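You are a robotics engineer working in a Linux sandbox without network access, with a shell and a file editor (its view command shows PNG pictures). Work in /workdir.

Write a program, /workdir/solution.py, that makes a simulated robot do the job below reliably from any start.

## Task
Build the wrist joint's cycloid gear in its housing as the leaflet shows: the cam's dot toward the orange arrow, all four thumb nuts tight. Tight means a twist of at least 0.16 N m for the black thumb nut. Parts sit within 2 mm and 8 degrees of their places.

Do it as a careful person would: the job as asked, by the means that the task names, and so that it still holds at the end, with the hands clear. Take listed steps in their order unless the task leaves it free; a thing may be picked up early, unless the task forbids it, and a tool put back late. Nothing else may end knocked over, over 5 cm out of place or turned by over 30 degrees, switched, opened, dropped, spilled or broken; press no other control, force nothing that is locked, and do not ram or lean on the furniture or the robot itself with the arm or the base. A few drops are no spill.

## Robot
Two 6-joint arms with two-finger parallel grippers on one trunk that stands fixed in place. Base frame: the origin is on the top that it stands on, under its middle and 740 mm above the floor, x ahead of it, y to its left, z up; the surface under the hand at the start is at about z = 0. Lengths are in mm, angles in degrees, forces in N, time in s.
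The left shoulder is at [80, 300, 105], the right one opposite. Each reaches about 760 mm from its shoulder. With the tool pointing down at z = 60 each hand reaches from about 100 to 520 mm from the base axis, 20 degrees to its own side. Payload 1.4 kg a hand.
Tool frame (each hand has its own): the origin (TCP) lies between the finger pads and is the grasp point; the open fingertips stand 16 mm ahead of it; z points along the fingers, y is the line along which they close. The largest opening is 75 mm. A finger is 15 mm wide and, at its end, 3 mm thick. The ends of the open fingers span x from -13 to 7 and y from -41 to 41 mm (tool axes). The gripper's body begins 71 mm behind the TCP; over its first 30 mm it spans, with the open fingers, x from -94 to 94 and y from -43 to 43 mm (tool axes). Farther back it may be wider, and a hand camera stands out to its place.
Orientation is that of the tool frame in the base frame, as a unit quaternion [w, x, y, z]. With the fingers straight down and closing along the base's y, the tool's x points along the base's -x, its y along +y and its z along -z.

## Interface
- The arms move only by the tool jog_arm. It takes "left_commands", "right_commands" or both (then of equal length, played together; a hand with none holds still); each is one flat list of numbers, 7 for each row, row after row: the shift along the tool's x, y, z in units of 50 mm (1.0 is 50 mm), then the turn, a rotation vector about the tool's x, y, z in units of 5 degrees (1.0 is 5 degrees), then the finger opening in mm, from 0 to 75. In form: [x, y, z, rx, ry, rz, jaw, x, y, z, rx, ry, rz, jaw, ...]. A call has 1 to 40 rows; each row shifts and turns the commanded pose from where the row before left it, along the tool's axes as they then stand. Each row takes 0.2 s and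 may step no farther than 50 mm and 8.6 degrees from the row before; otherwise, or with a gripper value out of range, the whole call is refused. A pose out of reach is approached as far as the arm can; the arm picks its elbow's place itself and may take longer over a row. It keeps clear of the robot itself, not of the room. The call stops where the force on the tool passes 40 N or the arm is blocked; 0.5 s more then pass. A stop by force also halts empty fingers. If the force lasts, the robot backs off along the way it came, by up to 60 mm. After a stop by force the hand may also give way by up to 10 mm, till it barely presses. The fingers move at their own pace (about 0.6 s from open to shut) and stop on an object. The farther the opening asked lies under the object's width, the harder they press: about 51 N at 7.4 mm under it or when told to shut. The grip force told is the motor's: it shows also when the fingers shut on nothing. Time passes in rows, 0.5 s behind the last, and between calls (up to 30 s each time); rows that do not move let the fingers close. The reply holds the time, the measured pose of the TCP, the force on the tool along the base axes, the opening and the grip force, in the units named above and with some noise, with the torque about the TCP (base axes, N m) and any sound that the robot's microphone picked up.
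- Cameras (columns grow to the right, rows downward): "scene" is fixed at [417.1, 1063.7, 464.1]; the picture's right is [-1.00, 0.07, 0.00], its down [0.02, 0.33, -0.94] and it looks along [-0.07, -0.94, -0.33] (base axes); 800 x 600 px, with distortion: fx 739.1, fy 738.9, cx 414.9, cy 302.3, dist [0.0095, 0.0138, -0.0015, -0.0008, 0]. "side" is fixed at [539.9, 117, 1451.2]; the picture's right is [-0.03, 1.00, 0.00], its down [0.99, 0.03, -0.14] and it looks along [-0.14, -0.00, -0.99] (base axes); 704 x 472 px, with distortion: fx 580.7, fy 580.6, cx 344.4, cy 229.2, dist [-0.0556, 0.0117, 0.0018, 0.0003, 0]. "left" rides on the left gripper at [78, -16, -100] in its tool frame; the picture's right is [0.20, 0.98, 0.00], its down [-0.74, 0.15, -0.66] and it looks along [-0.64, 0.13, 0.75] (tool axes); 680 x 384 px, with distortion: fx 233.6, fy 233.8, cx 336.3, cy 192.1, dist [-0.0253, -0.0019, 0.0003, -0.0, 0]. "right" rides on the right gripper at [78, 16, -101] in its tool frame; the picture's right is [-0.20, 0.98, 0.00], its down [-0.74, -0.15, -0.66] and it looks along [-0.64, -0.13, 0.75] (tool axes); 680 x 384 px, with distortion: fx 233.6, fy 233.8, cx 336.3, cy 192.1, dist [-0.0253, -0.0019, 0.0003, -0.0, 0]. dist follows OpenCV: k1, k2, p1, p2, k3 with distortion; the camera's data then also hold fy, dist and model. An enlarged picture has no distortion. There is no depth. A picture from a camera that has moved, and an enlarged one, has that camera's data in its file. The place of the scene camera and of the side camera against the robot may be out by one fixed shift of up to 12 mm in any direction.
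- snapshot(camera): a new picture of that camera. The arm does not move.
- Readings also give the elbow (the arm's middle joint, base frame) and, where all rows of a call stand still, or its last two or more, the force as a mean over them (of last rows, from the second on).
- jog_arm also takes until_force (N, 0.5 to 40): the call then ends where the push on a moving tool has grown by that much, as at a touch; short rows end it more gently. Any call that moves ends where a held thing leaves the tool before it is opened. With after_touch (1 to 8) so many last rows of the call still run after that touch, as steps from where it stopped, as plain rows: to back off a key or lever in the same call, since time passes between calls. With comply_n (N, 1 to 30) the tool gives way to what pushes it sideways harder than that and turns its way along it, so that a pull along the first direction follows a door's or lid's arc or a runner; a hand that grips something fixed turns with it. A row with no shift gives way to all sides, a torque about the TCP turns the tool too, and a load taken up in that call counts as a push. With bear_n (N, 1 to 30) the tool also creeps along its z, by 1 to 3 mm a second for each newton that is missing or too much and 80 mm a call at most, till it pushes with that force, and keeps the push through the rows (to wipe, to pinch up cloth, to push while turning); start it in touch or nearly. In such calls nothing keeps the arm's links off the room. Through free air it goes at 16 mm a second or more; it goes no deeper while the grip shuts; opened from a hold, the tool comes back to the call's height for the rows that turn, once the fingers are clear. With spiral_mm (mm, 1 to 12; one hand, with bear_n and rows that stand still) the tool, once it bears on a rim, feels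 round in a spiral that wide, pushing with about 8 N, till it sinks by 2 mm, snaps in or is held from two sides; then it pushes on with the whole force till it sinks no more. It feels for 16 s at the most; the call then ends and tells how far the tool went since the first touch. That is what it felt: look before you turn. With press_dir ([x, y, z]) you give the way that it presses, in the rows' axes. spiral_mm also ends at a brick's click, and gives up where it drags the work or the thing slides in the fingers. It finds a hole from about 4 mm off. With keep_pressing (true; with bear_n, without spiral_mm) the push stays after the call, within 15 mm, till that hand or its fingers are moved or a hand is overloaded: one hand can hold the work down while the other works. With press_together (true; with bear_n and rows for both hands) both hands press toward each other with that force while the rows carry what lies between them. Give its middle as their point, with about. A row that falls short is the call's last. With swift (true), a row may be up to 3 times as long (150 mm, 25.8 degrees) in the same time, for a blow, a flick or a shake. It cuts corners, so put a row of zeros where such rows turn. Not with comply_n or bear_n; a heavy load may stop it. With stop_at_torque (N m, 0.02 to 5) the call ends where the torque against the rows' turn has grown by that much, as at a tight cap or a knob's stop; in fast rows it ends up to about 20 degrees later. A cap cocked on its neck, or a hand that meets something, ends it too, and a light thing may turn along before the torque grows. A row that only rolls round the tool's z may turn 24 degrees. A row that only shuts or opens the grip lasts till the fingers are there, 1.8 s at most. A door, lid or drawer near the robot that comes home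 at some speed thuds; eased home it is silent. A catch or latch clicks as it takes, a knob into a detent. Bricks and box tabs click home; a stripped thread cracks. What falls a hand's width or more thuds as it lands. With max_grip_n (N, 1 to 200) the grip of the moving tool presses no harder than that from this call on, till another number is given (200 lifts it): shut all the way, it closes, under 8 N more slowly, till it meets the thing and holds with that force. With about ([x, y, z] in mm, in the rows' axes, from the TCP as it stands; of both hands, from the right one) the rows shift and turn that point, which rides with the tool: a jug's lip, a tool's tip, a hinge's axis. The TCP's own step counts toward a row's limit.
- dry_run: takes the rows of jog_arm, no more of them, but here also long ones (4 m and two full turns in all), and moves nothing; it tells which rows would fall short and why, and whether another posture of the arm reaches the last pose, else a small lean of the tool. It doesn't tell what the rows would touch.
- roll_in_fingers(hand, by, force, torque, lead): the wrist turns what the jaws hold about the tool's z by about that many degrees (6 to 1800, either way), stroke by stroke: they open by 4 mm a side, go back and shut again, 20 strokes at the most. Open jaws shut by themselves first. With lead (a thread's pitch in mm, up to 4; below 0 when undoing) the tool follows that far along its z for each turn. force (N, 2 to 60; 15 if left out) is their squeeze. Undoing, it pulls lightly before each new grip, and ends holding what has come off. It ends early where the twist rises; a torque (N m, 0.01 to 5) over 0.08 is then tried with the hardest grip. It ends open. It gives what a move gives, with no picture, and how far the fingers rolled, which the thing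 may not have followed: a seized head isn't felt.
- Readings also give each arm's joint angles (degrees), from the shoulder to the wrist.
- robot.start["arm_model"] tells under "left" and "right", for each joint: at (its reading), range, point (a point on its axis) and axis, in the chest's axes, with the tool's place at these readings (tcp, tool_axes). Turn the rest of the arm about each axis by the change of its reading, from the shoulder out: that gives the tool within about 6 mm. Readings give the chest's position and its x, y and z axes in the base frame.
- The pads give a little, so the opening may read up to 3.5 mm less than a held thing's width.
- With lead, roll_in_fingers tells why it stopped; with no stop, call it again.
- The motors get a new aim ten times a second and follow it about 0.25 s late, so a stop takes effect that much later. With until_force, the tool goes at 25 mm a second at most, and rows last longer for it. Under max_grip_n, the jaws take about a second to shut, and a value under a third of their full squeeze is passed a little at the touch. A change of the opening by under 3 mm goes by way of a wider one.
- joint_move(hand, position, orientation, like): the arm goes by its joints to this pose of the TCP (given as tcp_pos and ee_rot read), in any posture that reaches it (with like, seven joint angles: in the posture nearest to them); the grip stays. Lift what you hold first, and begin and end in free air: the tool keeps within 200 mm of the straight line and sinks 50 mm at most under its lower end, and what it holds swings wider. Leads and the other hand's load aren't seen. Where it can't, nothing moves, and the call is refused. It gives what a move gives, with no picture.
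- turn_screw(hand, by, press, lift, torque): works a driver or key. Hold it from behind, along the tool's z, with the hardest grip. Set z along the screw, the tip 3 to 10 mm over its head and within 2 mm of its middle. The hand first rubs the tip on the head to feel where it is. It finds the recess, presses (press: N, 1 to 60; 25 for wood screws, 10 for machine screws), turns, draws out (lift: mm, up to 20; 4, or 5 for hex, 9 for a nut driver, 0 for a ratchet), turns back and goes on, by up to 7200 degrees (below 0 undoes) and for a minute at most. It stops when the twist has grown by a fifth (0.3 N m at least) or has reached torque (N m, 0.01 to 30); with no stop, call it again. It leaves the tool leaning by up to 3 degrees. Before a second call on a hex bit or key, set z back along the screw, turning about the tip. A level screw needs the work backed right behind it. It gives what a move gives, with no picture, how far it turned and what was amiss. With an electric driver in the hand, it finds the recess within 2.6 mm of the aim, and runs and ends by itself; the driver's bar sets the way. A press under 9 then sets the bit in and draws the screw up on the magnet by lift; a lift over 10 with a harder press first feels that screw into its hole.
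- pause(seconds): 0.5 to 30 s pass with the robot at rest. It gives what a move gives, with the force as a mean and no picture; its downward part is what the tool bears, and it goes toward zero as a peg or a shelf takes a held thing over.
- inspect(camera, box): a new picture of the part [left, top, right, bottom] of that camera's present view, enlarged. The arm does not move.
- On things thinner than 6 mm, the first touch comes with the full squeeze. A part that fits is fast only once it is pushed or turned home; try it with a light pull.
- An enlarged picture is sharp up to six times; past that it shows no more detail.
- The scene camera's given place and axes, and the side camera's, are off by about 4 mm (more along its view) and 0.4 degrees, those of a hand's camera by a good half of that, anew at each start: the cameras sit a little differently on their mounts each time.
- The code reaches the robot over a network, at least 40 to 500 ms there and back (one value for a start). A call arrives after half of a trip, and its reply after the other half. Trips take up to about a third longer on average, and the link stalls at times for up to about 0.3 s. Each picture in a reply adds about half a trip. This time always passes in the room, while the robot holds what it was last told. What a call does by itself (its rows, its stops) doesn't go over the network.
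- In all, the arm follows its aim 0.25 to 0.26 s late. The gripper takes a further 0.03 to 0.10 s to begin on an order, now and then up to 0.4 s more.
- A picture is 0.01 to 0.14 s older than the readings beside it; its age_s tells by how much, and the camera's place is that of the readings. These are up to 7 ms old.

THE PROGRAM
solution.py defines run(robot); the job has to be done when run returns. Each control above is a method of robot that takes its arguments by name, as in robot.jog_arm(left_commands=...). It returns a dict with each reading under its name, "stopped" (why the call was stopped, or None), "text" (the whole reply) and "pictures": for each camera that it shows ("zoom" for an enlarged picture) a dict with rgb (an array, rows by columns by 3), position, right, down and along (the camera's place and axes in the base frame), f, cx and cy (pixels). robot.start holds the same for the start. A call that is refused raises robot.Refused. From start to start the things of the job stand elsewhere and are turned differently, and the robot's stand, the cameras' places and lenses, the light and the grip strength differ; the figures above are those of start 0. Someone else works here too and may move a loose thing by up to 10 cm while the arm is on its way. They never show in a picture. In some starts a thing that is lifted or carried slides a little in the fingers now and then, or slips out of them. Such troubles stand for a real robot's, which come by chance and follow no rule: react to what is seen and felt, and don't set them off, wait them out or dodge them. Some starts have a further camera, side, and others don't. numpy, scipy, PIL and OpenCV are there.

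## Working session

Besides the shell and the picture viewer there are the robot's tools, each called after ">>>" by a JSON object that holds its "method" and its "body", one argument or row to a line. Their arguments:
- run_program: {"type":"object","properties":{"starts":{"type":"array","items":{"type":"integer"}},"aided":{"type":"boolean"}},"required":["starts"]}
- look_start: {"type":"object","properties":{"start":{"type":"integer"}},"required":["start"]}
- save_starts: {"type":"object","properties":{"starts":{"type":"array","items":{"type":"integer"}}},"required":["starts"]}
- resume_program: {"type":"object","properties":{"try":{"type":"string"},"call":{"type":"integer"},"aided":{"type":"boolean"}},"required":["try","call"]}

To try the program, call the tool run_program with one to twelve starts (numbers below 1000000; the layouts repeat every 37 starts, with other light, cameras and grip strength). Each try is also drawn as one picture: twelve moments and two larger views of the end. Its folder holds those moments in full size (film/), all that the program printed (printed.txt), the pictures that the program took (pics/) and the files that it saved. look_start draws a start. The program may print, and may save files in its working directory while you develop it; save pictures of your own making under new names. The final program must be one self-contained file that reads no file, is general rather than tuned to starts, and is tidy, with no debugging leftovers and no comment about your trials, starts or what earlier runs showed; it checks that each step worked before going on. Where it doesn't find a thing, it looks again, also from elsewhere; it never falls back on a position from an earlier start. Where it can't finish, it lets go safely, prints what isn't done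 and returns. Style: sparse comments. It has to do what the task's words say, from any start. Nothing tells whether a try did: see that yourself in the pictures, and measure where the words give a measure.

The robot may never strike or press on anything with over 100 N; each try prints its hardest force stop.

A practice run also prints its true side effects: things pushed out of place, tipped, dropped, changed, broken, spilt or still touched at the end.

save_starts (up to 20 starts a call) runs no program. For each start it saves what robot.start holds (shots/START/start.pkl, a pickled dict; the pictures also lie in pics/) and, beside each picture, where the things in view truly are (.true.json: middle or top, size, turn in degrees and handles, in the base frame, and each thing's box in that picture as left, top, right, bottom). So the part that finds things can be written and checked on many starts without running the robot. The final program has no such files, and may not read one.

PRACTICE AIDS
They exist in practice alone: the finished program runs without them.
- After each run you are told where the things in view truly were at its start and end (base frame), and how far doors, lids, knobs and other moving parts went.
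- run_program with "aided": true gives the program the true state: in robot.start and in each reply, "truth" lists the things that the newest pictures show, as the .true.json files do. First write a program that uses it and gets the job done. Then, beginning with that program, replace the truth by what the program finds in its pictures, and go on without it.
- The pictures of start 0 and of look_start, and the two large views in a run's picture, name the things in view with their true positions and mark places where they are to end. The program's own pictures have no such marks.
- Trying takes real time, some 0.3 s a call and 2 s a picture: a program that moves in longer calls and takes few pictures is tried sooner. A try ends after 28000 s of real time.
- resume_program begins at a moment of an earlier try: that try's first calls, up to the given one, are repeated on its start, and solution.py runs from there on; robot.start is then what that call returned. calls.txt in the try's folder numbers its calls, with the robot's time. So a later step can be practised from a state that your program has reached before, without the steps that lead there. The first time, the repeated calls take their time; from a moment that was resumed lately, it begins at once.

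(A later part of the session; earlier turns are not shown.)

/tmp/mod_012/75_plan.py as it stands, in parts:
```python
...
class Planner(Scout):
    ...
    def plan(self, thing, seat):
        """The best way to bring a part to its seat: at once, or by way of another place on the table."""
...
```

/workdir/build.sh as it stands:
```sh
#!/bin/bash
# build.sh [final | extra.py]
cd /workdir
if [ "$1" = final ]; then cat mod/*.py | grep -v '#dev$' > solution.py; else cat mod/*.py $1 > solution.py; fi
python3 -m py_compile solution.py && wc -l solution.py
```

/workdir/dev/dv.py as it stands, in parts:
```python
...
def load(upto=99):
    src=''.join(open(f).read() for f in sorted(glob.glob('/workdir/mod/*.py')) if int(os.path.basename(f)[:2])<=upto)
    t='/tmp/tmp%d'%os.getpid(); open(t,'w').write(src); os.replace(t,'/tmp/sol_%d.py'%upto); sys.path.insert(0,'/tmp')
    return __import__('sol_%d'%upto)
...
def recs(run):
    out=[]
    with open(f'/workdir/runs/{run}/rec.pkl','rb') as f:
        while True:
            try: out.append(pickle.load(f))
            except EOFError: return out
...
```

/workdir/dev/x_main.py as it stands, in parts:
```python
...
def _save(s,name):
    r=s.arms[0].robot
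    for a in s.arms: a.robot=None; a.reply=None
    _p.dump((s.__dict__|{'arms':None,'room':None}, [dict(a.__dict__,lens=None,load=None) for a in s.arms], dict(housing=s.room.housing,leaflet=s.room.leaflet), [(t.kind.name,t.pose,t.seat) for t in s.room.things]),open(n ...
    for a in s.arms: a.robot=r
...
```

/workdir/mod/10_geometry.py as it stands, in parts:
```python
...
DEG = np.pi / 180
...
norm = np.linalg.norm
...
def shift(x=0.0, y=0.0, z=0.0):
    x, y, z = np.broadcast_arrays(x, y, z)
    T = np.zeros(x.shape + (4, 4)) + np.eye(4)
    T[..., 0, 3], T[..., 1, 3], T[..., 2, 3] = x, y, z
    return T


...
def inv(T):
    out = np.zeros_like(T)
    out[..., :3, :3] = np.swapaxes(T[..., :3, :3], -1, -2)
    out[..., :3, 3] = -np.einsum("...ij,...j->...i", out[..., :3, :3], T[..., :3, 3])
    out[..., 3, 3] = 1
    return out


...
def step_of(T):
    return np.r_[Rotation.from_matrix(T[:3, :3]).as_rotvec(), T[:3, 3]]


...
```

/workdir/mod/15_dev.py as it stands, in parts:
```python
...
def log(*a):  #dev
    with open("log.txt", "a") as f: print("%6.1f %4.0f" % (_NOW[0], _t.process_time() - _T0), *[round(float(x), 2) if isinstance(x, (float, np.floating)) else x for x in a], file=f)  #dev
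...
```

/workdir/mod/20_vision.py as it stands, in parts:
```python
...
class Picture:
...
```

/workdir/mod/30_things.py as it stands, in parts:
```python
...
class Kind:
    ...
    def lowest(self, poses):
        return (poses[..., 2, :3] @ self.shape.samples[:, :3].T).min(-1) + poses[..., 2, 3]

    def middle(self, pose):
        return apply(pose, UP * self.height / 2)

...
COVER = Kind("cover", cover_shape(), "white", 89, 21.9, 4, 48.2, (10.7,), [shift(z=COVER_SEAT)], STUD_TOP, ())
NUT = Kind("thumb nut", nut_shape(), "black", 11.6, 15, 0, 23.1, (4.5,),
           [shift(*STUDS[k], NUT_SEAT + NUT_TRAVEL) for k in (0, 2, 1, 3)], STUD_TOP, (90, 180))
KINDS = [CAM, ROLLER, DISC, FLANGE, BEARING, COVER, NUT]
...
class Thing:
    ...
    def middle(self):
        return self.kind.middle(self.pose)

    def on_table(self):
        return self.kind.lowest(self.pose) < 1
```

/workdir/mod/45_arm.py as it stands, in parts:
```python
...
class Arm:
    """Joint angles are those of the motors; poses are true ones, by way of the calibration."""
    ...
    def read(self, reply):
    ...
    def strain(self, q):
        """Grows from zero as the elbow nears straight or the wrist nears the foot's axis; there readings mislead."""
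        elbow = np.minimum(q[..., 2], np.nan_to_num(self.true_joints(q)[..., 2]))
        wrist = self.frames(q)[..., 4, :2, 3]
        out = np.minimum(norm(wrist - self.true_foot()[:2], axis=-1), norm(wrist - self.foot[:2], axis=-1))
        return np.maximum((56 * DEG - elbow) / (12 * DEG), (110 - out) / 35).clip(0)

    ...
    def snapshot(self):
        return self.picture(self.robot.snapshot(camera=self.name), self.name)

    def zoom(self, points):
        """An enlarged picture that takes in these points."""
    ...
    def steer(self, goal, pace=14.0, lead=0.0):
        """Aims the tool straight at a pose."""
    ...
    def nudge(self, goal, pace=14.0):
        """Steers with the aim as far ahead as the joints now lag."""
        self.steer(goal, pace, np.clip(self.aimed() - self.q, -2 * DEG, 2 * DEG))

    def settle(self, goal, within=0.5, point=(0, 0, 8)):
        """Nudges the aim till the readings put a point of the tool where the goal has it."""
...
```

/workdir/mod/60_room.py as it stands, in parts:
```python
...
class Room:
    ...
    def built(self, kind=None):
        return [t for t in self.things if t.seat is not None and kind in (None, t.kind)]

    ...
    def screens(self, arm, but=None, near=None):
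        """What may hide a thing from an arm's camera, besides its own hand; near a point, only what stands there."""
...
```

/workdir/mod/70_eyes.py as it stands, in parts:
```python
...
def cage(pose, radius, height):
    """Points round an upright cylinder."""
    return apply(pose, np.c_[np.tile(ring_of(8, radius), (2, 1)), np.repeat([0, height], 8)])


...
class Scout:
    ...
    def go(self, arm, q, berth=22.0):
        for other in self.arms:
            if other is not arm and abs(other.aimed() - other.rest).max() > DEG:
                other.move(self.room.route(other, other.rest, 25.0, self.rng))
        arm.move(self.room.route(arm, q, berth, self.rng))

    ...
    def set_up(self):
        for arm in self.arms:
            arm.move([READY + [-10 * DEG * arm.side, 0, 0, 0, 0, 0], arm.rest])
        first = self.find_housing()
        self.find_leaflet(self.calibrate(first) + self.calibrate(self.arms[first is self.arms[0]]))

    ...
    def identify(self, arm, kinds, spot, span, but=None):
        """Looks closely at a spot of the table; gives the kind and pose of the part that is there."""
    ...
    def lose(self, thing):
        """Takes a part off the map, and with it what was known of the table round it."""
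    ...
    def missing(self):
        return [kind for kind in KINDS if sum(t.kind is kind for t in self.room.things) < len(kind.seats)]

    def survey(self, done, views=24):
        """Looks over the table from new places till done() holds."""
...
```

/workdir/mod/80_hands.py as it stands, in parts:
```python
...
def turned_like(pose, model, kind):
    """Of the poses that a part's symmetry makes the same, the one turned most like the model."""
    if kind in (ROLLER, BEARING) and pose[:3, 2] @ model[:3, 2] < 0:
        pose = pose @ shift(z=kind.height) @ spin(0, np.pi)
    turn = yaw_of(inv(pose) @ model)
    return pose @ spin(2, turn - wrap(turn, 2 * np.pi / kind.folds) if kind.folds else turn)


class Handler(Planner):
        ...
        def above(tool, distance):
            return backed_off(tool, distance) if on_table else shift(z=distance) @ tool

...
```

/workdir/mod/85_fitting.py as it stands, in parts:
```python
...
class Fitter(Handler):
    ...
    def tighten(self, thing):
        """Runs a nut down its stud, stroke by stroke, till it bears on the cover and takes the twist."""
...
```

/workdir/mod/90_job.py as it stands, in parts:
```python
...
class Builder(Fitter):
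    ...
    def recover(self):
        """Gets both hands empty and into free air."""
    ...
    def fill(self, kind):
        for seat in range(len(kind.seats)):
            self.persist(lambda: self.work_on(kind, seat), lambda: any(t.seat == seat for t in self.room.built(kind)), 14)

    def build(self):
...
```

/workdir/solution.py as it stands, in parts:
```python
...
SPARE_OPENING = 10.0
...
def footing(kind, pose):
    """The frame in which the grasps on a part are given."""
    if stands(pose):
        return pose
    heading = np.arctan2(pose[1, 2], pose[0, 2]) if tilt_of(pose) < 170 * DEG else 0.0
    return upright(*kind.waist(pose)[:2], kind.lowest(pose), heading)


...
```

```bash
cd /workdir && cat > /tmp/ed.py <<'E'
def sub(f,a,b,n=1):
    f='/workdir/mod/'+[x for x in __import__('os').listdir('/workdir/mod') if x.startswith(str(f))][0]
    s=open(f).read(); assert s.count(a)>=1,(f,a); assert n==0 or s.count(a)==1,('many',a); open(f,'w').write(s.replace(a,b))
E
python3 - <<'E'
import sys; sys.path.insert(0,'/tmp')
from ed import sub
sub(80,'''        if thing.on_table():
            pose = self.identify(arm, [kind], thing.middle(), 12, thing)[1]
        else:
            pose = self.find_astray(arm, thing)
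        if pose is None:
            self.lose(thing)
            return None
        pose = turned_like(pose, thing.pose, kind)
        moved = step_of(inv(footing(kind, thing.pose)) @ footing(kind, pose))
''','''        pose = self.measure(arm, thing)
        if pose is None:
            self.lose(thing)
            return None
        moved = step_of(inv(footing(kind, thing.pose)) @ footing(kind, pose))
''')
sub(80,'''        floor = kind.lowest(pose) if thing.on_table() else 0.0
        thing.pose = shift(z=-floor) @ pose
''','''        thing.pose = shift(z=-kind.lowest(pose) * thing.on_table()) @ pose
''')
sub(80,'''        return shift(z=np.clip(floor, -4, 4)) @ thing.pose

    def find_astray(self, arm, thing):
        """The pose of a part that is on the housing but not in its seat."""
        kind, others = thing.kind, self.room.screens(arm, thing)
        picture = arm.zoom(cage(thing.pose, kind.radius + 9, kind.height))
''','''        return pose

    def measure(self, arm, thing):
        """The pose in which a loose part shows from here, on the table or astray on the housing; None if not there."""
        kind = thing.kind
        if thing.on_table():
            pose = self.identify(arm, [kind], thing.middle(), 12, thing)[1]
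            if pose is None:
                return None
            floor = kind.lowest(pose)
            return turned_like(shift(z=np.clip(floor, -4, 4) - floor) @ pose, thing.pose, kind)
        others = self.room.screens(arm, thing)
        picture = arm.zoom(cage(thing.pose, kind.radius + 9, kind.height))
''')
sub(80,"return fit.pose if fit.quality > 0.6 else None\n\n    def pick","return turned_like(fit.pose, thing.pose, kind) if fit.quality > 0.6 else None\n\n    def pick")
sub(80,'''        arm.steer(above(goal, 16))
        if plan.spare < SPARE_OPENING:
            arm.settle(above(goal, 16), 1.0)
            arm.nudge(above(goal, 3))
        else:
            arm.steer(above(goal, 3))
        arm.settle(goal)
''','''        arm.steer(above(goal, 16))
        if plan.spare < SPARE_OPENING or arm.strain(on_map) > 0.3:
            for distance in (16, 3):
                arm.settle(above(goal, distance), 1.0)
                seen = self.measure(arm, thing)
                if seen is not None and norm(step_of(inv(pose) @ seen)[:3]) < 15 * DEG:
                    log("  again", (seen - pose)[:3, 3])  #dev
                    pose, goal = seen, footing(kind, seen) @ plan.grasp
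                arm.nudge(above(goal, 3))
        else:
            arm.steer(above(goal, 3))
        arm.settle(goal)
''')
sub(70,'''    def identify(self, arm, kinds, spot, span, but=None):''','''    def identify(self, arm, kinds, spot, span, but=None, fallen=True):''')
sub(70,"if tilt and best[0] > 0.93:","if tilt and (best[0] > 0.93 or not fallen):")
sub(70,"kind, pose = self.identify(arm, kinds, spot, 8 + kind.radius * 0.6)","kind, pose = self.identify(arm, kinds, spot, 8 + kind.radius * 0.6,\n                                           fallen=any(kind in self.missing() for kind in kinds))")
sub(70,"        self.dismissed = []\n\n    def missing","        self.dismissed = [(colour, spot) for colour, spot in self.dismissed if colour != thing.kind.colour]\n\n    def missing")
sub(90,'''        for kind in KINDS:
            self.fill(kind)
        for nut in self.room.built(NUT):
            self.persist(lambda: self.tighten(nut), lambda: nut.tight, 4)

''','''        for kind in KINDS:
            if kind is COVER:
                self.attempt(self.clear_nuts_from_housing)
            self.fill(kind)
            _save(self, kind.name.split()[-1])  #dev
        for nut in self.room.built(NUT):
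            self.persist(lambda: self.tighten(nut), lambda: nut.tight, 4)

    def stand_back(self):
        for arm in self.arms:
            self.go(arm, arm.rest)

    def undone(self):
        left = [f"{len(kind.seats) - len(self.room.built(kind))} x {kind.name} not set in"
                for kind in KINDS if len(self.room.built(kind)) < len(kind.seats)]
        loose = len(NUT.seats) - sum(nut.tight for nut in self.room.built(NUT))
        return left + [f"{loose} x thumb nut not tight"] * bool(loose)


def run(robot):
    builder = Builder(robot)
    try:
        builder.set_up()
        builder.build()
    except Trouble as trouble:
        print(f"Stopping: {trouble}.")
    any(builder.attempt(builder.stand_back) for _ in range(3))
    print("Not done: " + ", ".join(builder.undone()) + "." if builder.undone() else "The gear is built.")
''')
sub(90,'''    def persist(self, step, done, tries):
        """Repeats a step till it is done, clearing up after each mishap."""
        for _ in range(tries):
            if done():
                return
            try:
                self.recover()
                step()
            except Trouble as trouble:
                print(f"Trying again: {trouble}.")
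                log("TROUBLE", trouble)  #dev
''','''    def attempt(self, step):
        """Clears up after any earlier mishap and runs a step; tells whether it went through."""
        try:
            self.recover()
            step()
            return True
        except Trouble as trouble:
            print(f"Mishap: {trouble}.")
            log("TROUBLE", trouble)  #dev
            return False

    def persist(self, step, done, tries):
        for _ in range(tries):
            if done():
                return
            self.attempt(step)
''')
sub(15,'def _name(shape)','''def _save(s, name):  #dev
    _p.dump((s.__dict__ | {"arms": None, "room": None}, [dict(a.__dict__, robot=None, reply=None, load=None, lens=None) for a in s.arms], dict(housing=s.room.housing, leaflet=s.room.leaflet), [(t.kind.name, t.pose, t.seat) for t in s.room.things]), open(name + ".state", "wb")); log("STATE", name)  #dev
def _name(shape)''')
sub(90,'''        self.survey(lambda: not self.missing(), 14)
''','''        self.survey(lambda: not self.missing(), 14)
        _save(self, "survey")  #dev
''')
E
cat > dev/x_lib.py <<'E'
def _load(robot,path):
    d,arms,room,things=_p.load(open(path,'rb')); s=Builder.__new__(Builder); s.__dict__.update(d); s.arms=[]
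    for a in arms:
        arm=Arm.__new__(Arm); arm.__dict__.update(a); arm.robot=robot; s.arms.append(arm)
        arm.lens=Picture(robot.snapshot(camera=arm.name)['pictures'][arm.name])
    s.room=Room(s.arms); s.room.__dict__.update(room)
    s.room.things=[Thing(next(k for k in KINDS if k.name==n),p,seat) for n,p,seat in things]
    return s
E
./build.sh
```

```text
2143 solution.py
```

>>> {"method": "run_program", "body": {
  "starts": [7,18,34,32,5,28]
}}

```text
start 7: the program ran to its end; ended at 1887 s after 1223 calls; force stops 0; side effects: none; picture: runs/016_start7/film.png
truly, at the start (base frame, mm): eccentric cam middle [501.0, -117.0, 9.0], turned -44.0 degrees; bronze roller middle [239.0, -84.0, 8.0], turned -95.0 degrees; bronze roller middle [196.0, -154.0, 8.0], turned -82.0 degrees; bronze roller middle [164.0, 76.0, 8.0], turned -83.0 degrees; bronze roller middle [307.0, -26.0, 8.0], turned -81.0 degrees; bronze roller middle [229.0, 231.0, 8.0], turned 169.0 degrees; bronze roller middle [289.0, 56.0, 8.0], turned -152.0 degrees; bronze roller middle [223.0, 58.0, 8.0], turned 137.0 degrees; bronze roller middle [180.0, -207.0, 8.0], turned 164.0 degrees; cycloid disc middle [73.0, -80.0, 12.0], turned 99.0 degrees; output flange middle [292.0, -223.0, 20.0], turned 34.0 degrees; ball bearing middle [451.0, -66.0, 5.0], turned -71.0 degrees; gear cover middle [535.0, -292.0, 11.0], turned -39.0 degrees; black thumb nut middle [437.0, -472.0, 8.0], turned -86.0 degrees; black thumb nut middle [602.0, -405.0, 8.0], turned -66.0 degrees; black thumb nut middle [717.0, -175.0, 8.0], turned 105.0 degrees
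truly, at the end (base frame, mm): eccentric cam middle [373.0, -140.0, 65.0], turned -45.0 degrees; bronze roller middle [407.0, -138.0, 64.0], turned -139.0 degrees; bronze roller middle [397.0, -112.0, 64.0], turned -97.0 degrees; bronze roller middle [346.0, -164.0, 64.0], turned -139.0 degrees; bronze roller middle [397.0, -163.0, 64.0], turned -106.0 degrees; bronze roller middle [372.0, -174.0, 64.0], turned 115.0 degrees; bronze roller middle [346.0, -112.0, 64.0], turned -177.0 degrees; bronze roller middle [335.0, -138.0, 64.0], turned 104.0 degrees; bronze roller middle [371.0, -102.0, 64.0], turned 159.0 degrees; cycloid disc middle [372.0, -140.0, 68.0], turned 6.0 degrees; output flange middle [372.0, -138.0, 94.0], turned 58.0 degrees; ball bearing middle [372.0, -138.0, 90.0], turned -76.0 degrees; gear cover middle [372.0, -138.0, 97.0], turned -45.0 degrees; black thumb nut middle [442.0, -138.0, 101.0], turned -92.0 degrees; black thumb nut middle [371.0, -67.0, 101.0], turned -50.0 degrees; black thumb nut middle [301.0, -138.0, 101.0], turned 77.0 degrees
Mishap: the right arm was stopped: out of reach.
Mishap: a thumb nut is not gripped.
Mishap: a thumb nut is not gripped.
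Mishap: a thumb nut is not gripped.
The gear is built.

start 18: the program ran to its end; ended at 1085 s after 799 calls; force stops 0; side effects: none; picture: runs/016_start18/film.png
truly, at the start (base frame, mm): eccentric cam middle [288.0, -176.0, 9.0], turned -165.0 degrees; bronze roller middle [506.0, -46.0, 8.0], turned -115.0 degrees; bronze roller middle [171.0, 59.0, 8.0], turned 145.0 degrees; bronze roller middle [325.0, -191.0, 8.0], turned -130.0 degrees; bronze roller middle [297.0, 283.0, 8.0], turned 161.0 degrees; bronze roller middle [79.0, 136.0, 8.0], turned -154.0 degrees; bronze roller middle [140.0, 90.0, 8.0], turned 40.0 degrees; bronze roller middle [318.0, 12.0, 8.0], turned -67.0 degrees; bronze roller middle [293.0, 100.0, 8.0], turned 88.0 degrees; cycloid disc middle [240.0, -96.0, 12.0], turned 15.0 degrees; output flange middle [678.0, -270.0, 20.0], turned 168.0 degrees; ball bearing middle [337.0, -301.0, 5.0], turned -158.0 degrees; gear cover middle [507.0, -193.0, 11.0], turned 53.0 degrees; black thumb nut middle [773.0, -135.0, 8.0], turned 138.0 degrees; black thumb nut middle [485.0, -371.0, 8.0], turned -73.0 degrees; black thumb nut middle [642.0, -420.0, 8.0], turned 68.0 degrees
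truly, at the end (base frame, mm): eccentric cam middle [373.0, -69.0, 65.0], turned -45.0 degrees; bronze roller middle [397.0, -42.0, 64.0], turned -129.0 degrees; bronze roller middle [346.0, -41.0, 64.0], turned 111.0 degrees; bronze roller middle [408.0, -67.0, 64.0], turned -64.0 degrees; bronze roller middle [371.0, -103.0, 64.0], turned 108.0 degrees; bronze roller middle [346.0, -93.0, 64.0], turned -161.0 degrees; bronze roller middle [335.0, -67.0, 64.0], turned 5.0 degrees; bronze roller middle [397.0, -92.0, 64.0], turned -122.0 degrees; bronze roller middle [371.0, -31.0, 64.0], turned 34.0 degrees; cycloid disc middle [372.0, -68.0, 68.0], turned 6.0 degrees; output flange middle [372.0, -67.0, 94.0], turned -147.0 degrees; gear cover middle [372.0, -67.0, 97.0], turned 45.0 degrees; black thumb nut middle [773.0, -135.0, 8.0], turned 138.0 degrees; black thumb nut middle [480.0, -372.0, 8.0], turned -90.0 degrees; black thumb nut middle [301.0, -67.0, 108.0], turned 121.0 degrees; black thumb nut middle [442.0, -67.0, 108.0], turned 42.0 degrees
Mishap: the right arm was stopped: stopped in row 8 (right hand): the held thing left the tool; the commanded pose is now the measured one.
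Mishap: the thumb nut has left the fingers.
Mishap: the right arm was stopped: stopped in row 1 (right hand): the held thing left the tool; the commanded pose is now the measured one.
Mishap: no thumb nut can be got at.
Mishap: no thumb nut can be got at.
Mishap: no thumb nut can be got at.
Mishap: no thumb nut can be got at.
Mishap: no thumb nut can be got at.
Mishap: no thumb nut can be got at.
Mishap: no thumb nut can be got at.
Mishap: no thumb nut can be got at.
Mishap: no thumb nut can be got at.
Mishap: no thumb nut can be got at.
Mishap: no thumb nut can be got at.
Mishap: no thumb nut can be got at.
Mishap: no thumb nut can be got at.
Mishap: no thumb nut can be got at.
Stopping: it did not work in several tries.
Not done: 2 x thumb nut not set in, 4 x thumb nut not tight.

start 34: the program ran to its end; ended at 826 s after 575 calls; force stops 0; side effects: none; picture: runs/016_start34/film.png
truly, at the start (base frame, mm): eccentric cam middle [419.0, 305.0, 9.0], turned 168.0 degrees; bronze roller middle [439.0, 134.0, 8.0], turned -86.0 degrees; bronze roller middle [458.0, 168.0, 8.0], turned -78.0 degrees; bronze roller middle [292.0, 267.0, 8.0], turned 134.0 degrees; bronze roller middle [301.0, 146.0, 8.0], turned 29.0 degrees; bronze roller middle [247.0, 210.0, 8.0], turned 76.0 degrees; bronze roller middle [591.0, 270.0, 8.0], turned 138.0 degrees; bronze roller middle [413.0, 178.0, 8.0], turned -89.0 degrees; bronze roller middle [478.0, 39.0, 8.0], turned -67.0 degrees; cycloid disc middle [728.0, 70.0, 12.0], turned 48.0 degrees; output flange middle [251.0, 84.0, 20.0], turned 46.0 degrees; ball bearing middle [8.0, -111.0, 5.0], turned 78.0 degrees; gear cover middle [299.0, -86.0, 11.0], turned -133.0 degrees; black thumb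 nut middle [171.0, -170.0, 8.0], turned 11.0 degrees; black thumb nut middle [136.0, 93.0, 8.0], turned 175.0 degrees; black thumb nut middle [154.0, -32.0, 8.0], turned -46.0 degrees
truly, at the end (base frame, mm): eccentric cam middle [355.0, 51.0, 65.0], turned -135.0 degrees; bronze roller middle [357.0, 17.0, 64.0], turned -71.0 degrees; bronze roller middle [383.0, 79.0, 64.0], turned -73.0 degrees; bronze roller middle [332.0, 79.0, 64.0], turned 79.0 degrees; bronze roller middle [332.0, 27.0, 64.0], turned 4.0 degrees; bronze roller middle [357.0, 89.0, 64.0], turned 62.0 degrees; bronze roller middle [321.0, 53.0, 64.0], turned 133.0 degrees; bronze roller middle [393.0, 53.0, 64.0], turned -85.0 degrees; bronze roller middle [383.0, 28.0, 64.0], turned -51.0 degrees; cycloid disc middle [723.0, 71.0, 12.0], turned 48.0 degrees; output flange middle [229.0, 145.0, 20.0], turned 50.0 degrees; ball bearing middle [8.0, -111.0, 5.0], turned 78.0 degrees; gear cover middle [299.0, -86.0, 11.0], turned -133.0 degrees; black thumb nut middle [171.0, -170.0, 8.0], turned 11.0 degrees; black thumb nut middle [136.0, 93.0, 8.0], turned 175.0 degrees; black thumb nut middle [154.0, -32.0, 8.0], turned -46.0 degrees
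Stopping: it did not work in several tries.
Not done: 1 x disc not set in, 1 x flange not set in, 1 x bearing not set in, 1 x cover not set in, 4 x thumb nut not set in, 4 x thumb nut not tight.

start 32: the program ran to its end; ended at 920 s after 723 calls; force stops 0; side effects: none; picture: runs/016_start32/film.png
truly, at the start (base frame, mm): eccentric cam middle [159.0, 98.0, 9.0], turned -150.0 degrees; bronze roller middle [96.0, 64.0, 8.0], turned -39.0 degrees; bronze roller middle [228.0, 207.0, 8.0], turned -172.0 degrees; bronze roller middle [282.0, 160.0, 8.0], turned -20.0 degrees; bronze roller middle [279.0, 17.0, 8.0], turned 117.0 degrees; bronze roller middle [310.0, 138.0, 8.0], turned 142.0 degrees; bronze roller middle [317.0, 102.0, 8.0], turned 137.0 degrees; bronze roller middle [278.0, -73.0, 8.0], turned -104.0 degrees; bronze roller middle [48.0, 146.0, 8.0], turned 11.0 degrees; cycloid disc middle [189.0, -97.0, 12.0], turned 89.0 degrees; output flange middle [285.0, -162.0, 20.0], turned -21.0 degrees; ball bearing middle [403.0, 38.0, 5.0], turned -118.0 degrees; gear cover middle [531.0, -170.0, 11.0], turned 103.0 degrees; black thumb nut middle [708.0, -351.0, 8.0], turned -66.0 degrees; black thumb nut middle [472.0, -18.0, 8.0], turned -10.0 degrees; black thumb nut middle [607.0, -303.0, 8.0], turned 172.0 degrees
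truly, at the end (base frame, mm): eccentric cam middle [373.0, -69.0, 65.0], turned -45.0 degrees; bronze roller middle [335.0, -67.0, 64.0], turned -95.0 degrees; bronze roller middle [346.0, -92.0, 64.0], turned 153.0 degrees; bronze roller middle [346.0, -42.0, 64.0], turned -33.0 degrees; bronze roller middle [408.0, -67.0, 64.0], turned 83.0 degrees; bronze roller middle [371.0, -31.0, 64.0], turned 96.0 degrees; bronze roller middle [397.0, -42.0, 64.0], turned 111.0 degrees; bronze roller middle [397.0, -93.0, 64.0], turned -90.0 degrees; bronze roller middle [371.0, -103.0, 64.0], turned -93.0 degrees; cycloid disc middle [372.0, -70.0, 68.0], turned 58.0 degrees; output flange middle [371.0, -67.0, 94.0], turned 6.0 degrees; ball bearing middle [371.0, -67.0, 90.0], turned -124.0 degrees; gear cover middle [371.0, -67.0, 97.0], turned 135.0 degrees; black thumb nut middle [371.0, 4.0, 108.0], turned -22.0 degrees; black thumb nut middle [442.0, -67.0, 108.0], turned -37.0 degrees; black thumb nut middle [301.0, -67.0, 108.0], turned -144.0 degrees
Mishap: no thumb nut can be got at.
Mishap: no thumb nut can be got at.
Mishap: no thumb nut can be got at.
Mishap: no thumb nut can be got at.
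Mishap: no thumb nut can be got at.
Mishap: no thumb nut can be got at.
Mishap: no thumb nut can be got at.
Mishap: no thumb nut can be got at.
Mishap: no thumb nut can be got at.
Mishap: no thumb nut can be got at.
Mishap: no thumb nut can be got at.
Mishap: no thumb nut can be got at.
Mishap: no thumb nut can be got at.
Mishap: no thumb nut can be got at.
Stopping: it did not work in several tries.
Not done: 1 x thumb nut not set in, 4 x thumb nut not tight.

start 5: the program ran to its end; ended at 1226 s after 827 calls; force stops 0; side effects: none; picture: runs/016_start5/film.png
truly, at the start (base frame, mm): eccentric cam middle [272.0, 3.0, 9.0], turned -170.0 degrees; bronze roller middle [350.0, 254.0, 8.0], turned -145.0 degrees; bronze roller middle [404.0, 246.0, 8.0], turned -23.0 degrees; bronze roller middle [261.0, 48.0, 8.0], turned 79.0 degrees; bronze roller middle [410.0, 351.0, 8.0], turned 5.0 degrees; bronze roller middle [440.0, 141.0, 8.0], turned 126.0 degrees; bronze roller middle [201.0, 430.0, 8.0], turned -152.0 degrees; bronze roller middle [463.0, 186.0, 8.0], turned -23.0 degrees; bronze roller middle [228.0, 244.0, 8.0], turned -156.0 degrees; cycloid disc middle [158.0, 137.0, 12.0], turned 116.0 degrees; output flange middle [235.0, 358.0, 20.0], turned -117.0 degrees; ball bearing middle [379.0, -24.0, 5.0], turned -111.0 degrees; gear cover middle [411.0, -176.0, 11.0], turned 2.0 degrees; black thumb nut middle [264.0, 122.0, 8.0], turned 35.0 degrees; black thumb nut middle [449.0, -1.0, 8.0], turned -61.0 degrees; black thumb nut middle [289.0, -65.0, 8.0], turned 105.0 degrees
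truly, at the end (base frame, mm): eccentric cam middle [365.0, 138.0, 65.0], turned -90.0 degrees; bronze roller middle [401.0, 140.0, 64.0], turned -164.0 degrees; bronze roller middle [391.0, 114.0, 64.0], turned -62.0 degrees; bronze roller middle [390.0, 166.0, 64.0], turned 90.0 degrees; bronze roller middle [340.0, 165.0, 64.0], turned -16.0 degrees; bronze roller middle [440.0, 141.0, 8.0], turned 126.0 degrees; bronze roller middle [329.0, 140.0, 64.0], turned 129.0 degrees; bronze roller middle [365.0, 104.0, 64.0], turned -20.0 degrees; bronze roller middle [365.0, 176.0, 64.0], turned -97.0 degrees; cycloid disc middle [158.0, 137.0, 12.0], turned 116.0 degrees; output flange middle [235.0, 358.0, 20.0], turned -117.0 degrees; ball bearing middle [379.0, -24.0, 5.0], turned -111.0 degrees; gear cover middle [411.0, -176.0, 11.0], turned 2.0 degrees; black thumb nut middle [264.0, 122.0, 8.0], turned 35.0 degrees; black thumb nut middle [449.0, -1.0, 8.0], turned -61.0 degrees; black thumb nut middle [289.0, -65.0, 8.0], turned 105.0 degrees
Mishap: the left arm was stopped: stopped in row 3 (left hand): the held thing left the tool; the commanded pose is now the measured one.
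Mishap: no roller is to be seen.
Mishap: no roller is to be seen.
Mishap: no roller is to be seen.
Mishap: no roller is to be seen.
Mishap: no roller is to be seen.
Mishap: no roller is to be seen.
Mishap: no roller is to be seen.
Mishap: no roller is to be seen.
Mishap: no roller is to be seen.
Mishap: no roller is to be seen.
Mishap: no roller is to be seen.
Mishap: no roller is to be seen.
Mishap: no roller is to be seen.
Mishap: no roller is to be seen.
Stopping: it did not work in several tries.
Not done: 1 x roller not set in, 1 x disc not set in, 1 x flange not set in, 1 x bearing not set in, 1 x cover not set in, 4 x thumb nut not set in, 4 x thumb nut not tight.

start 28: the program ran to its end; ended at 1191 s after 662 calls; force stops 0; side effects: none; picture: runs/016_start28/film.png
truly, at the start (base frame, mm): eccentric cam middle [160.0, 185.0, 9.0], turned -28.0 degrees; bronze roller middle [204.0, 58.0, 8.0], turned -157.0 degrees; bronze roller middle [294.0, 102.0, 8.0], turned 149.0 degrees; bronze roller middle [87.0, -10.0, 8.0], turned 4.0 degrees; bronze roller middle [340.0, 273.0, 8.0], turned -106.0 degrees; bronze roller middle [303.0, 54.0, 8.0], turned 47.0 degrees; bronze roller middle [292.0, 146.0, 8.0], turned -41.0 degrees; bronze roller middle [403.0, 58.0, 8.0], turned 79.0 degrees; bronze roller middle [256.0, 71.0, 8.0], turned -81.0 degrees; cycloid disc middle [232.0, -88.0, 12.0], turned -156.0 degrees; output flange middle [408.0, -255.0, 20.0], turned -63.0 degrees; ball bearing middle [769.0, -174.0, 5.0], turned 75.0 degrees; gear cover middle [534.0, -154.0, 11.0], turned 134.0 degrees; black thumb nut middle [491.0, -447.0, 8.0], turned 54.0 degrees; black thumb nut middle [492.0, -23.0, 8.0], turned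 -97.0 degrees; black thumb nut middle [485.0, -282.0, 8.0], turned -177.0 degrees
truly, at the end (base frame, mm): eccentric cam middle [373.0, -69.0, 65.0], turned -44.0 degrees; bronze roller middle [346.0, -42.0, 64.0], turned 177.0 degrees; bronze roller middle [372.0, -31.0, 64.0], turned 103.0 degrees; bronze roller middle [345.0, -93.0, 64.0], turned -101.0 degrees; bronze roller middle [372.0, -103.0, 64.0], turned 169.0 degrees; bronze roller middle [408.0, -67.0, 64.0], turned 13.0 degrees; bronze roller middle [335.0, -67.0, 64.0], turned -66.0 degrees; bronze roller middle [397.0, -93.0, 64.0], turned 66.0 degrees; bronze roller middle [397.0, -42.0, 64.0], turned -107.0 degrees; cycloid disc middle [373.0, -68.0, 68.0], turned -97.0 degrees; output flange middle [371.0, -67.0, 94.0], turned -45.0 degrees; ball bearing middle [765.0, -175.0, 5.0], turned 75.0 degrees; gear cover middle [534.0, -154.0, 11.0], turned 134.0 degrees; black thumb nut middle [491.0, -447.0, 8.0], turned 54.0 degrees; black thumb nut middle [492.0, -23.0, 8.0], turned -97.0 degrees; black thumb nut middle [485.0, -282.0, 8.0], turned -177.0 degrees
Mishap: the right arm was stopped: stopped in row 8 (right hand): the held thing left the tool; the commanded pose is now the measured one.
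Stopping: it did not work in several tries.
Not done: 1 x bearing not set in, 1 x cover not set in, 4 x thumb nut not set in, 4 x thumb nut not tight.
```

```bash
cd /workdir; grep -E 'STATE|TROUBLE|tighten|ANEW|  !' runs/016_start7/log.txt | cut -c1-200; awk '/tighten/{n++} n==1' runs/016_start7/log.txt | grep -E 'NUT|turn' | cut -c1-160 | awk '/NUT/{print; c=0} /turn/{l[++c]=$0; if (c==1||$5+0>0||1) last=$0; if($4>=20||c==1) print}' | tail -42
```

```text
 190.7  114 STATE survey
 238.7  120 STATE cam
 564.6  180 STATE roller
 580.1  184   ! right hand out of reach, approached as far as the arm can: row 3 (row 3: the arm would meet the robot's body; short by 7.0 mm and 0.0 degrees)
 581.0  184 ANEW [-0.03 -0.09 -0.22 -0.05 -0.   -0.05]
 581.0  184 TROUBLE the right arm was stopped: out of reach
 646.3  194 STATE disc
 689.5  202 STATE flange
 722.6  206 STATE bearing
 762.6  213 STATE cover
 971.5  253 STATE nut
 971.5  253 tighten 2 right 21
1203.0  264 tighten 0 right 20
1437.7  277 tighten 3 right 29
1656.3  286 tighten 1 right 29
1762.7  291 TROUBLE a thumb nut is not gripped
1765.8  291 tighten 1 right 29
1831.9  294 TROUBLE a thumb nut is not gripped
1833.4  294 tighten 1 right 29
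1862.8  296 TROUBLE a thumb nut is not gripped
1865.8  296 tighten 1 right 29
 976.5  253 NUT 6.94 [-1.04  0.05] False
 986.6  253     turn 20 [ 0.04 -0.04  0.05] 21.6 [ 0.71 -0.83  0.67] [-0.11  0.28  0.11 -0.23 -0.11  0.29]
 991.9  254 NUT 5.74 [-0.95  0.03] False
1002.7  254     turn 20 [ 0.05 -0.13  0.04] 21.7 [ 0.15 -0.76  1.38] [-0.17  0.16  0.16 -0.22 -0.44  0.44]
1008.0  255 NUT 5.5 [-0.92  0.2 ] False
1016.8  255     turn 20 [ 0.   -0.11  0.02] 21.5 [ 1.55 -0.97  1.2 ] [-0.17  0.32 -0.11  0.01  0.02  0.87]
1022.1  255 NUT 4.83 [-0.84  0.21] False
1031.1  255     turn 20 [-0.13 -0.04  0.03] 21.4 [ 2.88 -0.89  1.39] [-0.13  0.25 -0.13 -0.03  0.54  0.79]
1036.4  256 NUT 4.51 [-0.86  0.15] False
1046.4  256     turn 20 [-0.05 -0.08  0.03] 21.6 [ 1.92 -1.07  0.91] [-0.31  0.38 -0.13 -0.06 -0.18  0.5 ]
1051.7  257 NUT 4.0 [-0.79  0.07] False
1062.5  257     turn 20 [-0.06 -0.03  0.02] 21.6 [ 0.06 -0.89 -0.3 ] [ 0.08  0.51  0.01 -0.02  0.18  0.94]
1067.8  258 NUT 4.0 [-0.5   0.48] False
1078.2  258     turn 20 [-0.1   0.    0.04] 21.4 [ 2.82 -0.72  0.07] [-0.1   0.56 -0.28  0.19  0.68  0.93]
1083.5  259 NUT 3.16 [-0.8   0.22] False
1093.1  259     turn 20 [ 0.1  -0.08  0.06] 21.6 [ 1.38 -0.9   1.66] [ 0.    0.13  0.05 -0.13  0.32  0.88]
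1098.4  260 NUT 2.84 [-0.86  0.07] False
1107.3  260     turn 20 [-0.29  0.23  0.05] 22.0 [ 2.4  -0.91  0.48] [-0.09  0.21  0.14 -0.24  0.53  1.01]
1112.6  260 NUT 2.32 [-0.98  0.23] False
1122.6  260     turn 20 [0.   0.02 0.05] 21.4 [ 0.44 -0.63  0.19] [ 0.1   0.09  0.47 -0.43  0.34  0.94]
1128.2  261 NUT 2.06 [-0.86 -0.04] False
1138.2  261     turn 20 [-0.01 -0.06  0.03] 21.3 [ 0.79 -0.7   0.01] [ 0.33  0.21  0.29 -0.26  0.97  1.18]
1143.5  262 NUT 1.44 [-0.84  0.14] False
1153.7  262     turn 20 [-0.08 -0.02 -0.02] 21.4 [ 1.48 -0.66  0.77] [ 0.19  0.07  0.3  -0.28  0.85  1.17]
1159.1  263 NUT 1.05 [-0.96  0.08] False
1168.9  263     turn 11 [-0.14 -0.14  0.03] 21.8 [ 1.65 -0.79 -0.74] [ 0.05  0.35  0.27 -0.64  0.26  1.32]
1174.2  263     turn 20 [ 0.25 -0.18  0.01] 21.7 [-0.28 -1.35 -0.01] [ 0.33 -0.1   0.8  -0.8   0.62  1.5 ]
1179.5  264 NUT 0.74 [-0.79 -0.01] False
1186.4  264     turn 2 [0.05 0.03 0.01] 21.5 [ 2.35  1.07 -0.42] [ 0.33 -0.05  0.75 -1.32  0.29  0.92]
1200.1  264 NUT 0.47 [-0.76 -0.05] True
```

```bash
cd /workdir && grep -E 'NUT .* True' -B6 runs/016_start7/log.txt | grep -E 'turn|NUT' | cut -c1-160; echo; awk '$1>1735' runs/016_start7/log.txt | grep -E 'NUT|TROUBLE|turn' | cut -c1-160 | head -20; awk '$1>972 && $1<992' runs/016_start7/log.txt | cut -c1-170;  awk '$2>974 && $2<993' runs/016_start7/calls.txt | tr '\n' ';'
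```

```text
1192.0  264     turn 12 [ 0.04 -0.06  0.02] 21.5 [ 1.81 -1.11 -0.05] [ 0.1  -0.02  0.64 -1.03  0.28  0.98]
1193.1  264     turn 14 [-0.22 -0.13  0.06] 21.5 [ 1.23 -1.34 -0.01] [ 0.17  0.05  0.54 -0.79  0.5   1.29]
1194.2  264     turn 16 [-0.27  0.04  0.14] 21.5 [ 0.79 -1.38  0.49] [ 0.23  0.05  0.44 -0.5   0.71  1.94]
1195.2  264     turn 18 [-0.29  0.05  0.29] 21.5 [ 0.6  -1.3   0.39] [0.13 0.36 0.02 0.18 0.63 3.23]
1200.1  264 NUT 0.47 [-0.76 -0.05] True
1429.6  276     turn 17 [-0.06  0.06  0.28] 21.9 [-4.38  1.36  2.81] [0.73 0.17 0.19 1.22 0.69 3.17]
1434.6  276 NUT 1.07 [-0.6  -0.58] True
1648.6  285     turn 2 [ 0.04 -0.26  0.03] 21.5 [2.58 1.78 0.8 ] [ 0.82  0.07  0.44 -0.93  0.6   1.21]
1649.7  285     turn 4 [ 0.09 -0.48  0.15] 21.5 [3.17 1.72 1.  ] [ 0.83  0.2   0.22 -0.96  0.71  1.7 ]
1650.8  285     turn 6 [ 0.   -0.49  0.31] 21.5 [3.73 1.85 1.1 ] [ 0.55  0.62 -0.35 -0.75  0.51  2.57]
1653.3  286 NUT -0.25 [-0.65  0.17] True
1874.2  297     turn 2 [-0.18  0.05  0.15] 21.3 [ 3.4   1.2  -0.57] [ 1.66 -0.09  0.77 -1.59  1.39  3.76]
1875.3  297     turn 4 [ 0.1  -0.09  0.39] 21.3 [ 4.21  0.42 -0.88] [ 1.57 -0.31  1.04 -2.08  1.34  4.49]
1877.4  298 NUT 0.51 [ 0.2  -0.42] True

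1747.7  290     turn 28 [ 0.29 -0.27  0.07] 21.6 [ 0.55 -0.61  0.49] [1.1  0.25 0.17 0.03 1.85 2.09]
1754.6  291 NUT 3.87 [ 0.27 -0.07] False
1762.7  291 TROUBLE a thumb nut is not gripped
1767.4  292 NUT 3.63 [ 0.19 -0.43] False
1779.6  292     turn 28 [ 0.08 -0.07  0.09] 21.0 [-0.7   0.09  0.86] [1.23 0.19 0.22 0.07 1.56 2.3 ]
1786.5  292 NUT 4.17 [-0.18  0.53] False
1797.3  292     turn 28 [ 0.09 -0.26 -0.01] 21.4 [ 5.69 -1.64 -0.5 ] [ 1.04 -0.17  0.49 -0.08  3.49  2.68]
1804.2  293 NUT 2.15 [0.8  0.46] False
1816.3  293     turn 28 [ 0.14 -0.43  0.05] 22.0 [0.86 2.18 0.43] [1.37 0.14 0.26 0.62 2.05 2.52]
1823.2  294 NUT 1.64 [ 0.17 -0.17] False
1831.9  294 TROUBLE a thumb nut is not gripped
1834.7  295 NUT 1.64 [ 0.27 -0.77] False
1847.4  295     turn 28 [ 0.22 -0.43  0.04] 21.7 [-1.22  0.25  1.63] [1.51 0.17 0.07 0.26 1.76 2.79]
1854.4  296 NUT 1.84 [ 1.02 -0.56] False
1862.8  296 TROUBLE a thumb nut is not gripped
1867.2  297 NUT 0.71 [ 0.21 -0.48] False
1874.2  297     turn 2 [-0.18  0.05  0.15] 21.3 [ 3.4   1.2  -0.57] [ 1.66 -0.09  0.77 -1.59  1.39  3.76]
1875.3  297     turn 4 [ 0.1  -0.09  0.39] 21.3 [ 4.21  0.42 -0.88] [ 1.57 -0.31  1.04 -2.08  1.34  4.49]
1877.4  298 NUT 0.51 [ 0.2  -0.42] True
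 976.5  253   look 0.92 127 [ 0.46  0.58 -0.22 -1.43  0.21 -2.39] 318
 976.5  253   misfit thumb nut 0.95 86 319
 976.5  253 NUT 6.94 [-1.04  0.05] False
 979.1  253     steer [ -2.68   1.84 -26.29] -> [ 0.95 -1.12 -2.07] lag [ 0.05 -0.09 -0.36  0.31 -0.37  0.05] [ 1.7 -0.2  0.4]
 980.0  253     settle [-0.96  1.17  2.08] -> [ 0.58 -0.24  1.46]
 980.9  253     settle [ 0.58 -0.24  1.46] -> [ 0.31 -0.04  0.46]
 986.6  253     turn 20 [ 0.04 -0.04  0.05] 21.6 [ 0.71 -0.83  0.67] [-0.11  0.28  0.11 -0.23 -0.11  0.29]
 991.9  254   look 0.85 150 [ 0.27  0.28 -0.06 -0.14  0.11  0.38] 320
 991.9  254   misfit thumb nut 0.89 92 321
 991.9  254 NUT 5.74 [-0.95  0.03] False
742 976.5 s jog_arm;743 976.7 s inspect;744 977.2 s inspect;745 979.1 s jog_arm;746 980.0 s jog_arm;747 980.9 s jog_arm;748 982.0 s jog_arm;749 986.6 s jog_arm;750 991.9 s jog_arm;751 992.1 s inspect;752 992.7 s inspect;
```

View /workdir/runs/016_start7/film.png

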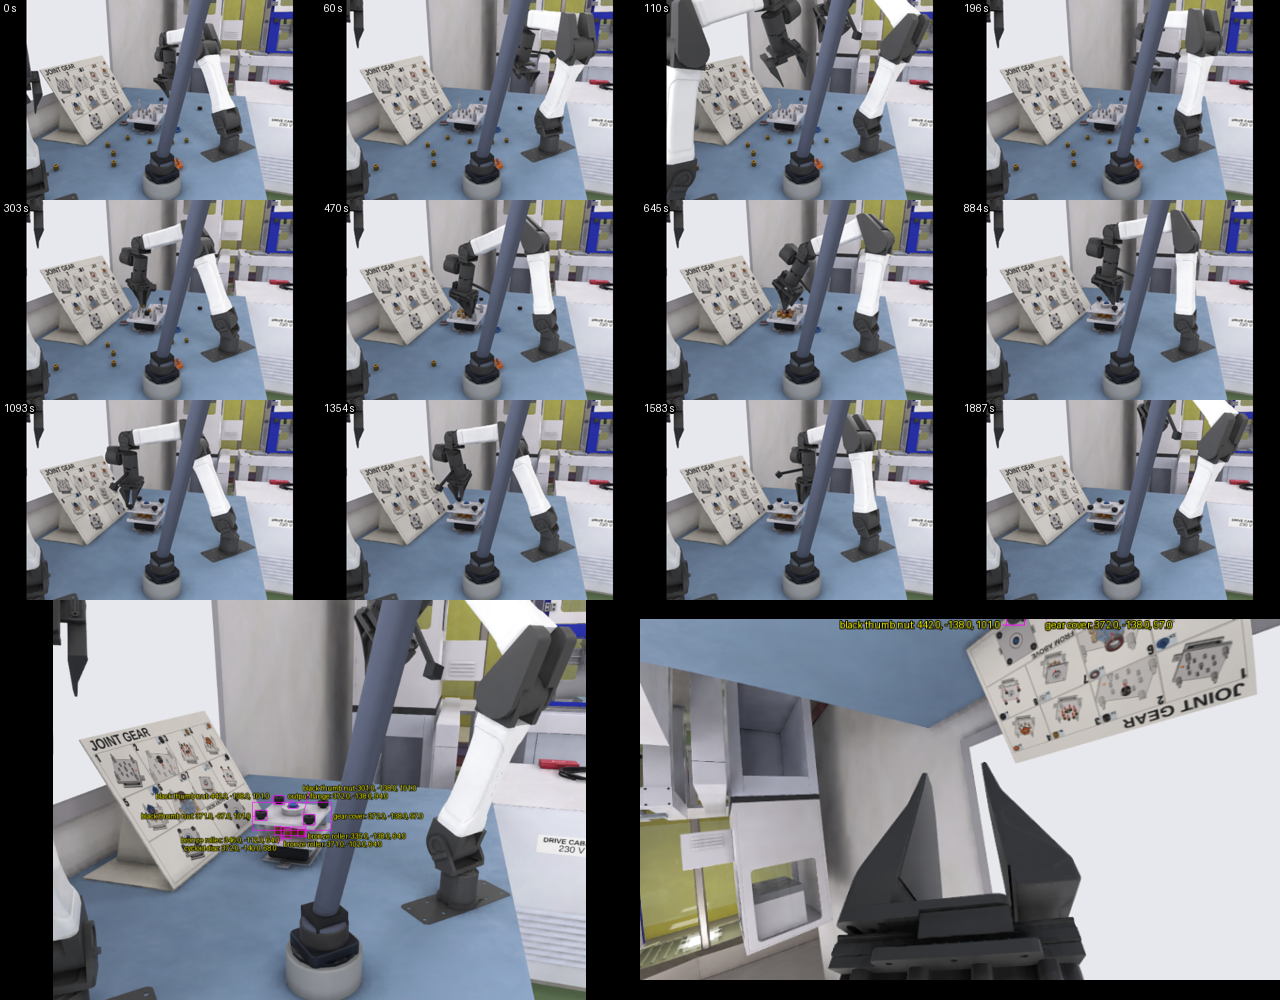

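```bash
cd /workdir && awk '$1>1747 && $1<1768' runs/016_start7/log.txt | cut -c1-170; cat > /tmp/mv.py <<'E'
import sys; sys.path.insert(0,'/workdir/dev')
from dv import *
D=np.pi/180; np.set_printoptions(precision=1)
for r in recs(sys.argv[1]):
    if r['what']=='move' and float(sys.argv[2])<=r['t']<=float(sys.argv[3]): print(r['t'],r['arm'][0],len(r['path']),'q',r['q']/D,'lag',(r['path'][-1]-r['q'])/D,'F',r['force'],r['load'],round(r['jaw'],1),r['width'])
E
python3 /tmp/mv.py 016_start7 1747 1768
```

```text
1747.7  290     turn 28 [ 0.29 -0.27  0.07] 21.6 [ 0.55 -0.61  0.49] [1.1  0.25 0.17 0.03 1.85 2.09]
1754.6  290   look 0.82 136 [-0.39 -0.17 -0.06  2.75 -3.5  -1.19] 414
1754.6  291   misfit thumb nut 0.89 90 415
1754.6  291 NUT 3.87 [ 0.27 -0.07] False
1757.9  291     steer [ -0.54 -29.3   -6.7 ] -> [-1.24 28.43  7.03] lag [0.06 0.14 1.23 2.12 7.73 2.63] [-3.4  5.5  1.2]
1759.2  291     settle [  1.47 -29.56  -7.28] -> [  1.3  -27.99  -6.72]
1760.5  291     settle [  1.3  -27.99  -6.72] -> [  2.   -26.34  -5.86]
1761.6  291     settle [  2.   -26.34  -5.86] -> [  2.04 -25.04  -5.44]
1762.7  291 TROUBLE a thumb nut is not gripped
1765.8  291     steer [ 0.  0. 40.] -> [ -0.56 -25.36 -15.11] lag [ 1.49 -0.19  0.05 -0.39  0.81  2.24] [-1.1 -0.7 -0.7]
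1765.8  291 tighten 1 right 29
1767.4  291   look 0.8 184 [ 0.27  0.83 -0.18 -1.14  1.2  -0.49] 416
1767.4  292   misfit thumb nut 0.94 89 417
1767.4  292 NUT 3.63 [ 0.19 -0.43] False
1747.7 r 28 q [ 32.2   1.1 102.8  74.7   7.8 107. ] lag [1.1 0.2 0.2 0.  1.8 2.1] F [-3.1 -1.1  0.2] None 15.1 21.6
1754.6 r 31 q [  36.9    1.1  101.3   73.9  -17.9 -113.9] lag [0.1 0.3 0.6 2.3 6.9 2.1] F [-1.5  6.1  1.9] None 33.1 32.4
1757.9 r 8 q [  36.5    1.   101.5   73.9  -18.5 -114.8] lag [0.1 0.1 1.2 2.1 7.7 2.6] F [-3.4  5.5  1.2] None 33.1 32.0
1759.2 r 3 q [  37.1    0.8  101.7   73.7  -17.2 -113.7] lag [-0.5  0.4  2.   4.1 12.6  3.6] F [-4.4 12.5  5.4] None 33.1 31.8
1760.5 r 3 q [  37.7    0.4  102.3   73.3  -16.  -112.8] lag [-1.5  1.1  2.3  6.4 16.6  3.9] F [-5.6 14.5  4.3] None 33.1 31.5
1761.6 r 2 q [  37.6    0.5  102.3   73.5  -15.9 -112.6] lag [-2.2  1.6  2.6  8.4 20.7  4.2] F [-8.4 18.9  7.7] None 33.1 31.3
1762.7 r 1 q [  37.3    0.7  102.2   74.8  -15.4 -112.2] lag [-1.9  1.3  2.7  7.1 20.1  3.8] F [-6.6 15.9  7.3] None 15.1 14.1
1765.8 r 12 q [  33.9    3.2   94.    86.4  -14.2 -112.5] lag [ 1.5 -0.2  0.  -0.4  0.8  2.2] F [-1.1 -0.7 -0.7] None 15.1 15.2
1767.4 r 3 q [  35.9    2.2   95.9   82.2  -10.6 -113.2] lag [ 1.9 -0.5  0.5 -0.6  0.5  1.8] F [-0.7  0.3 -0.2] None 33.1 33.0
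```

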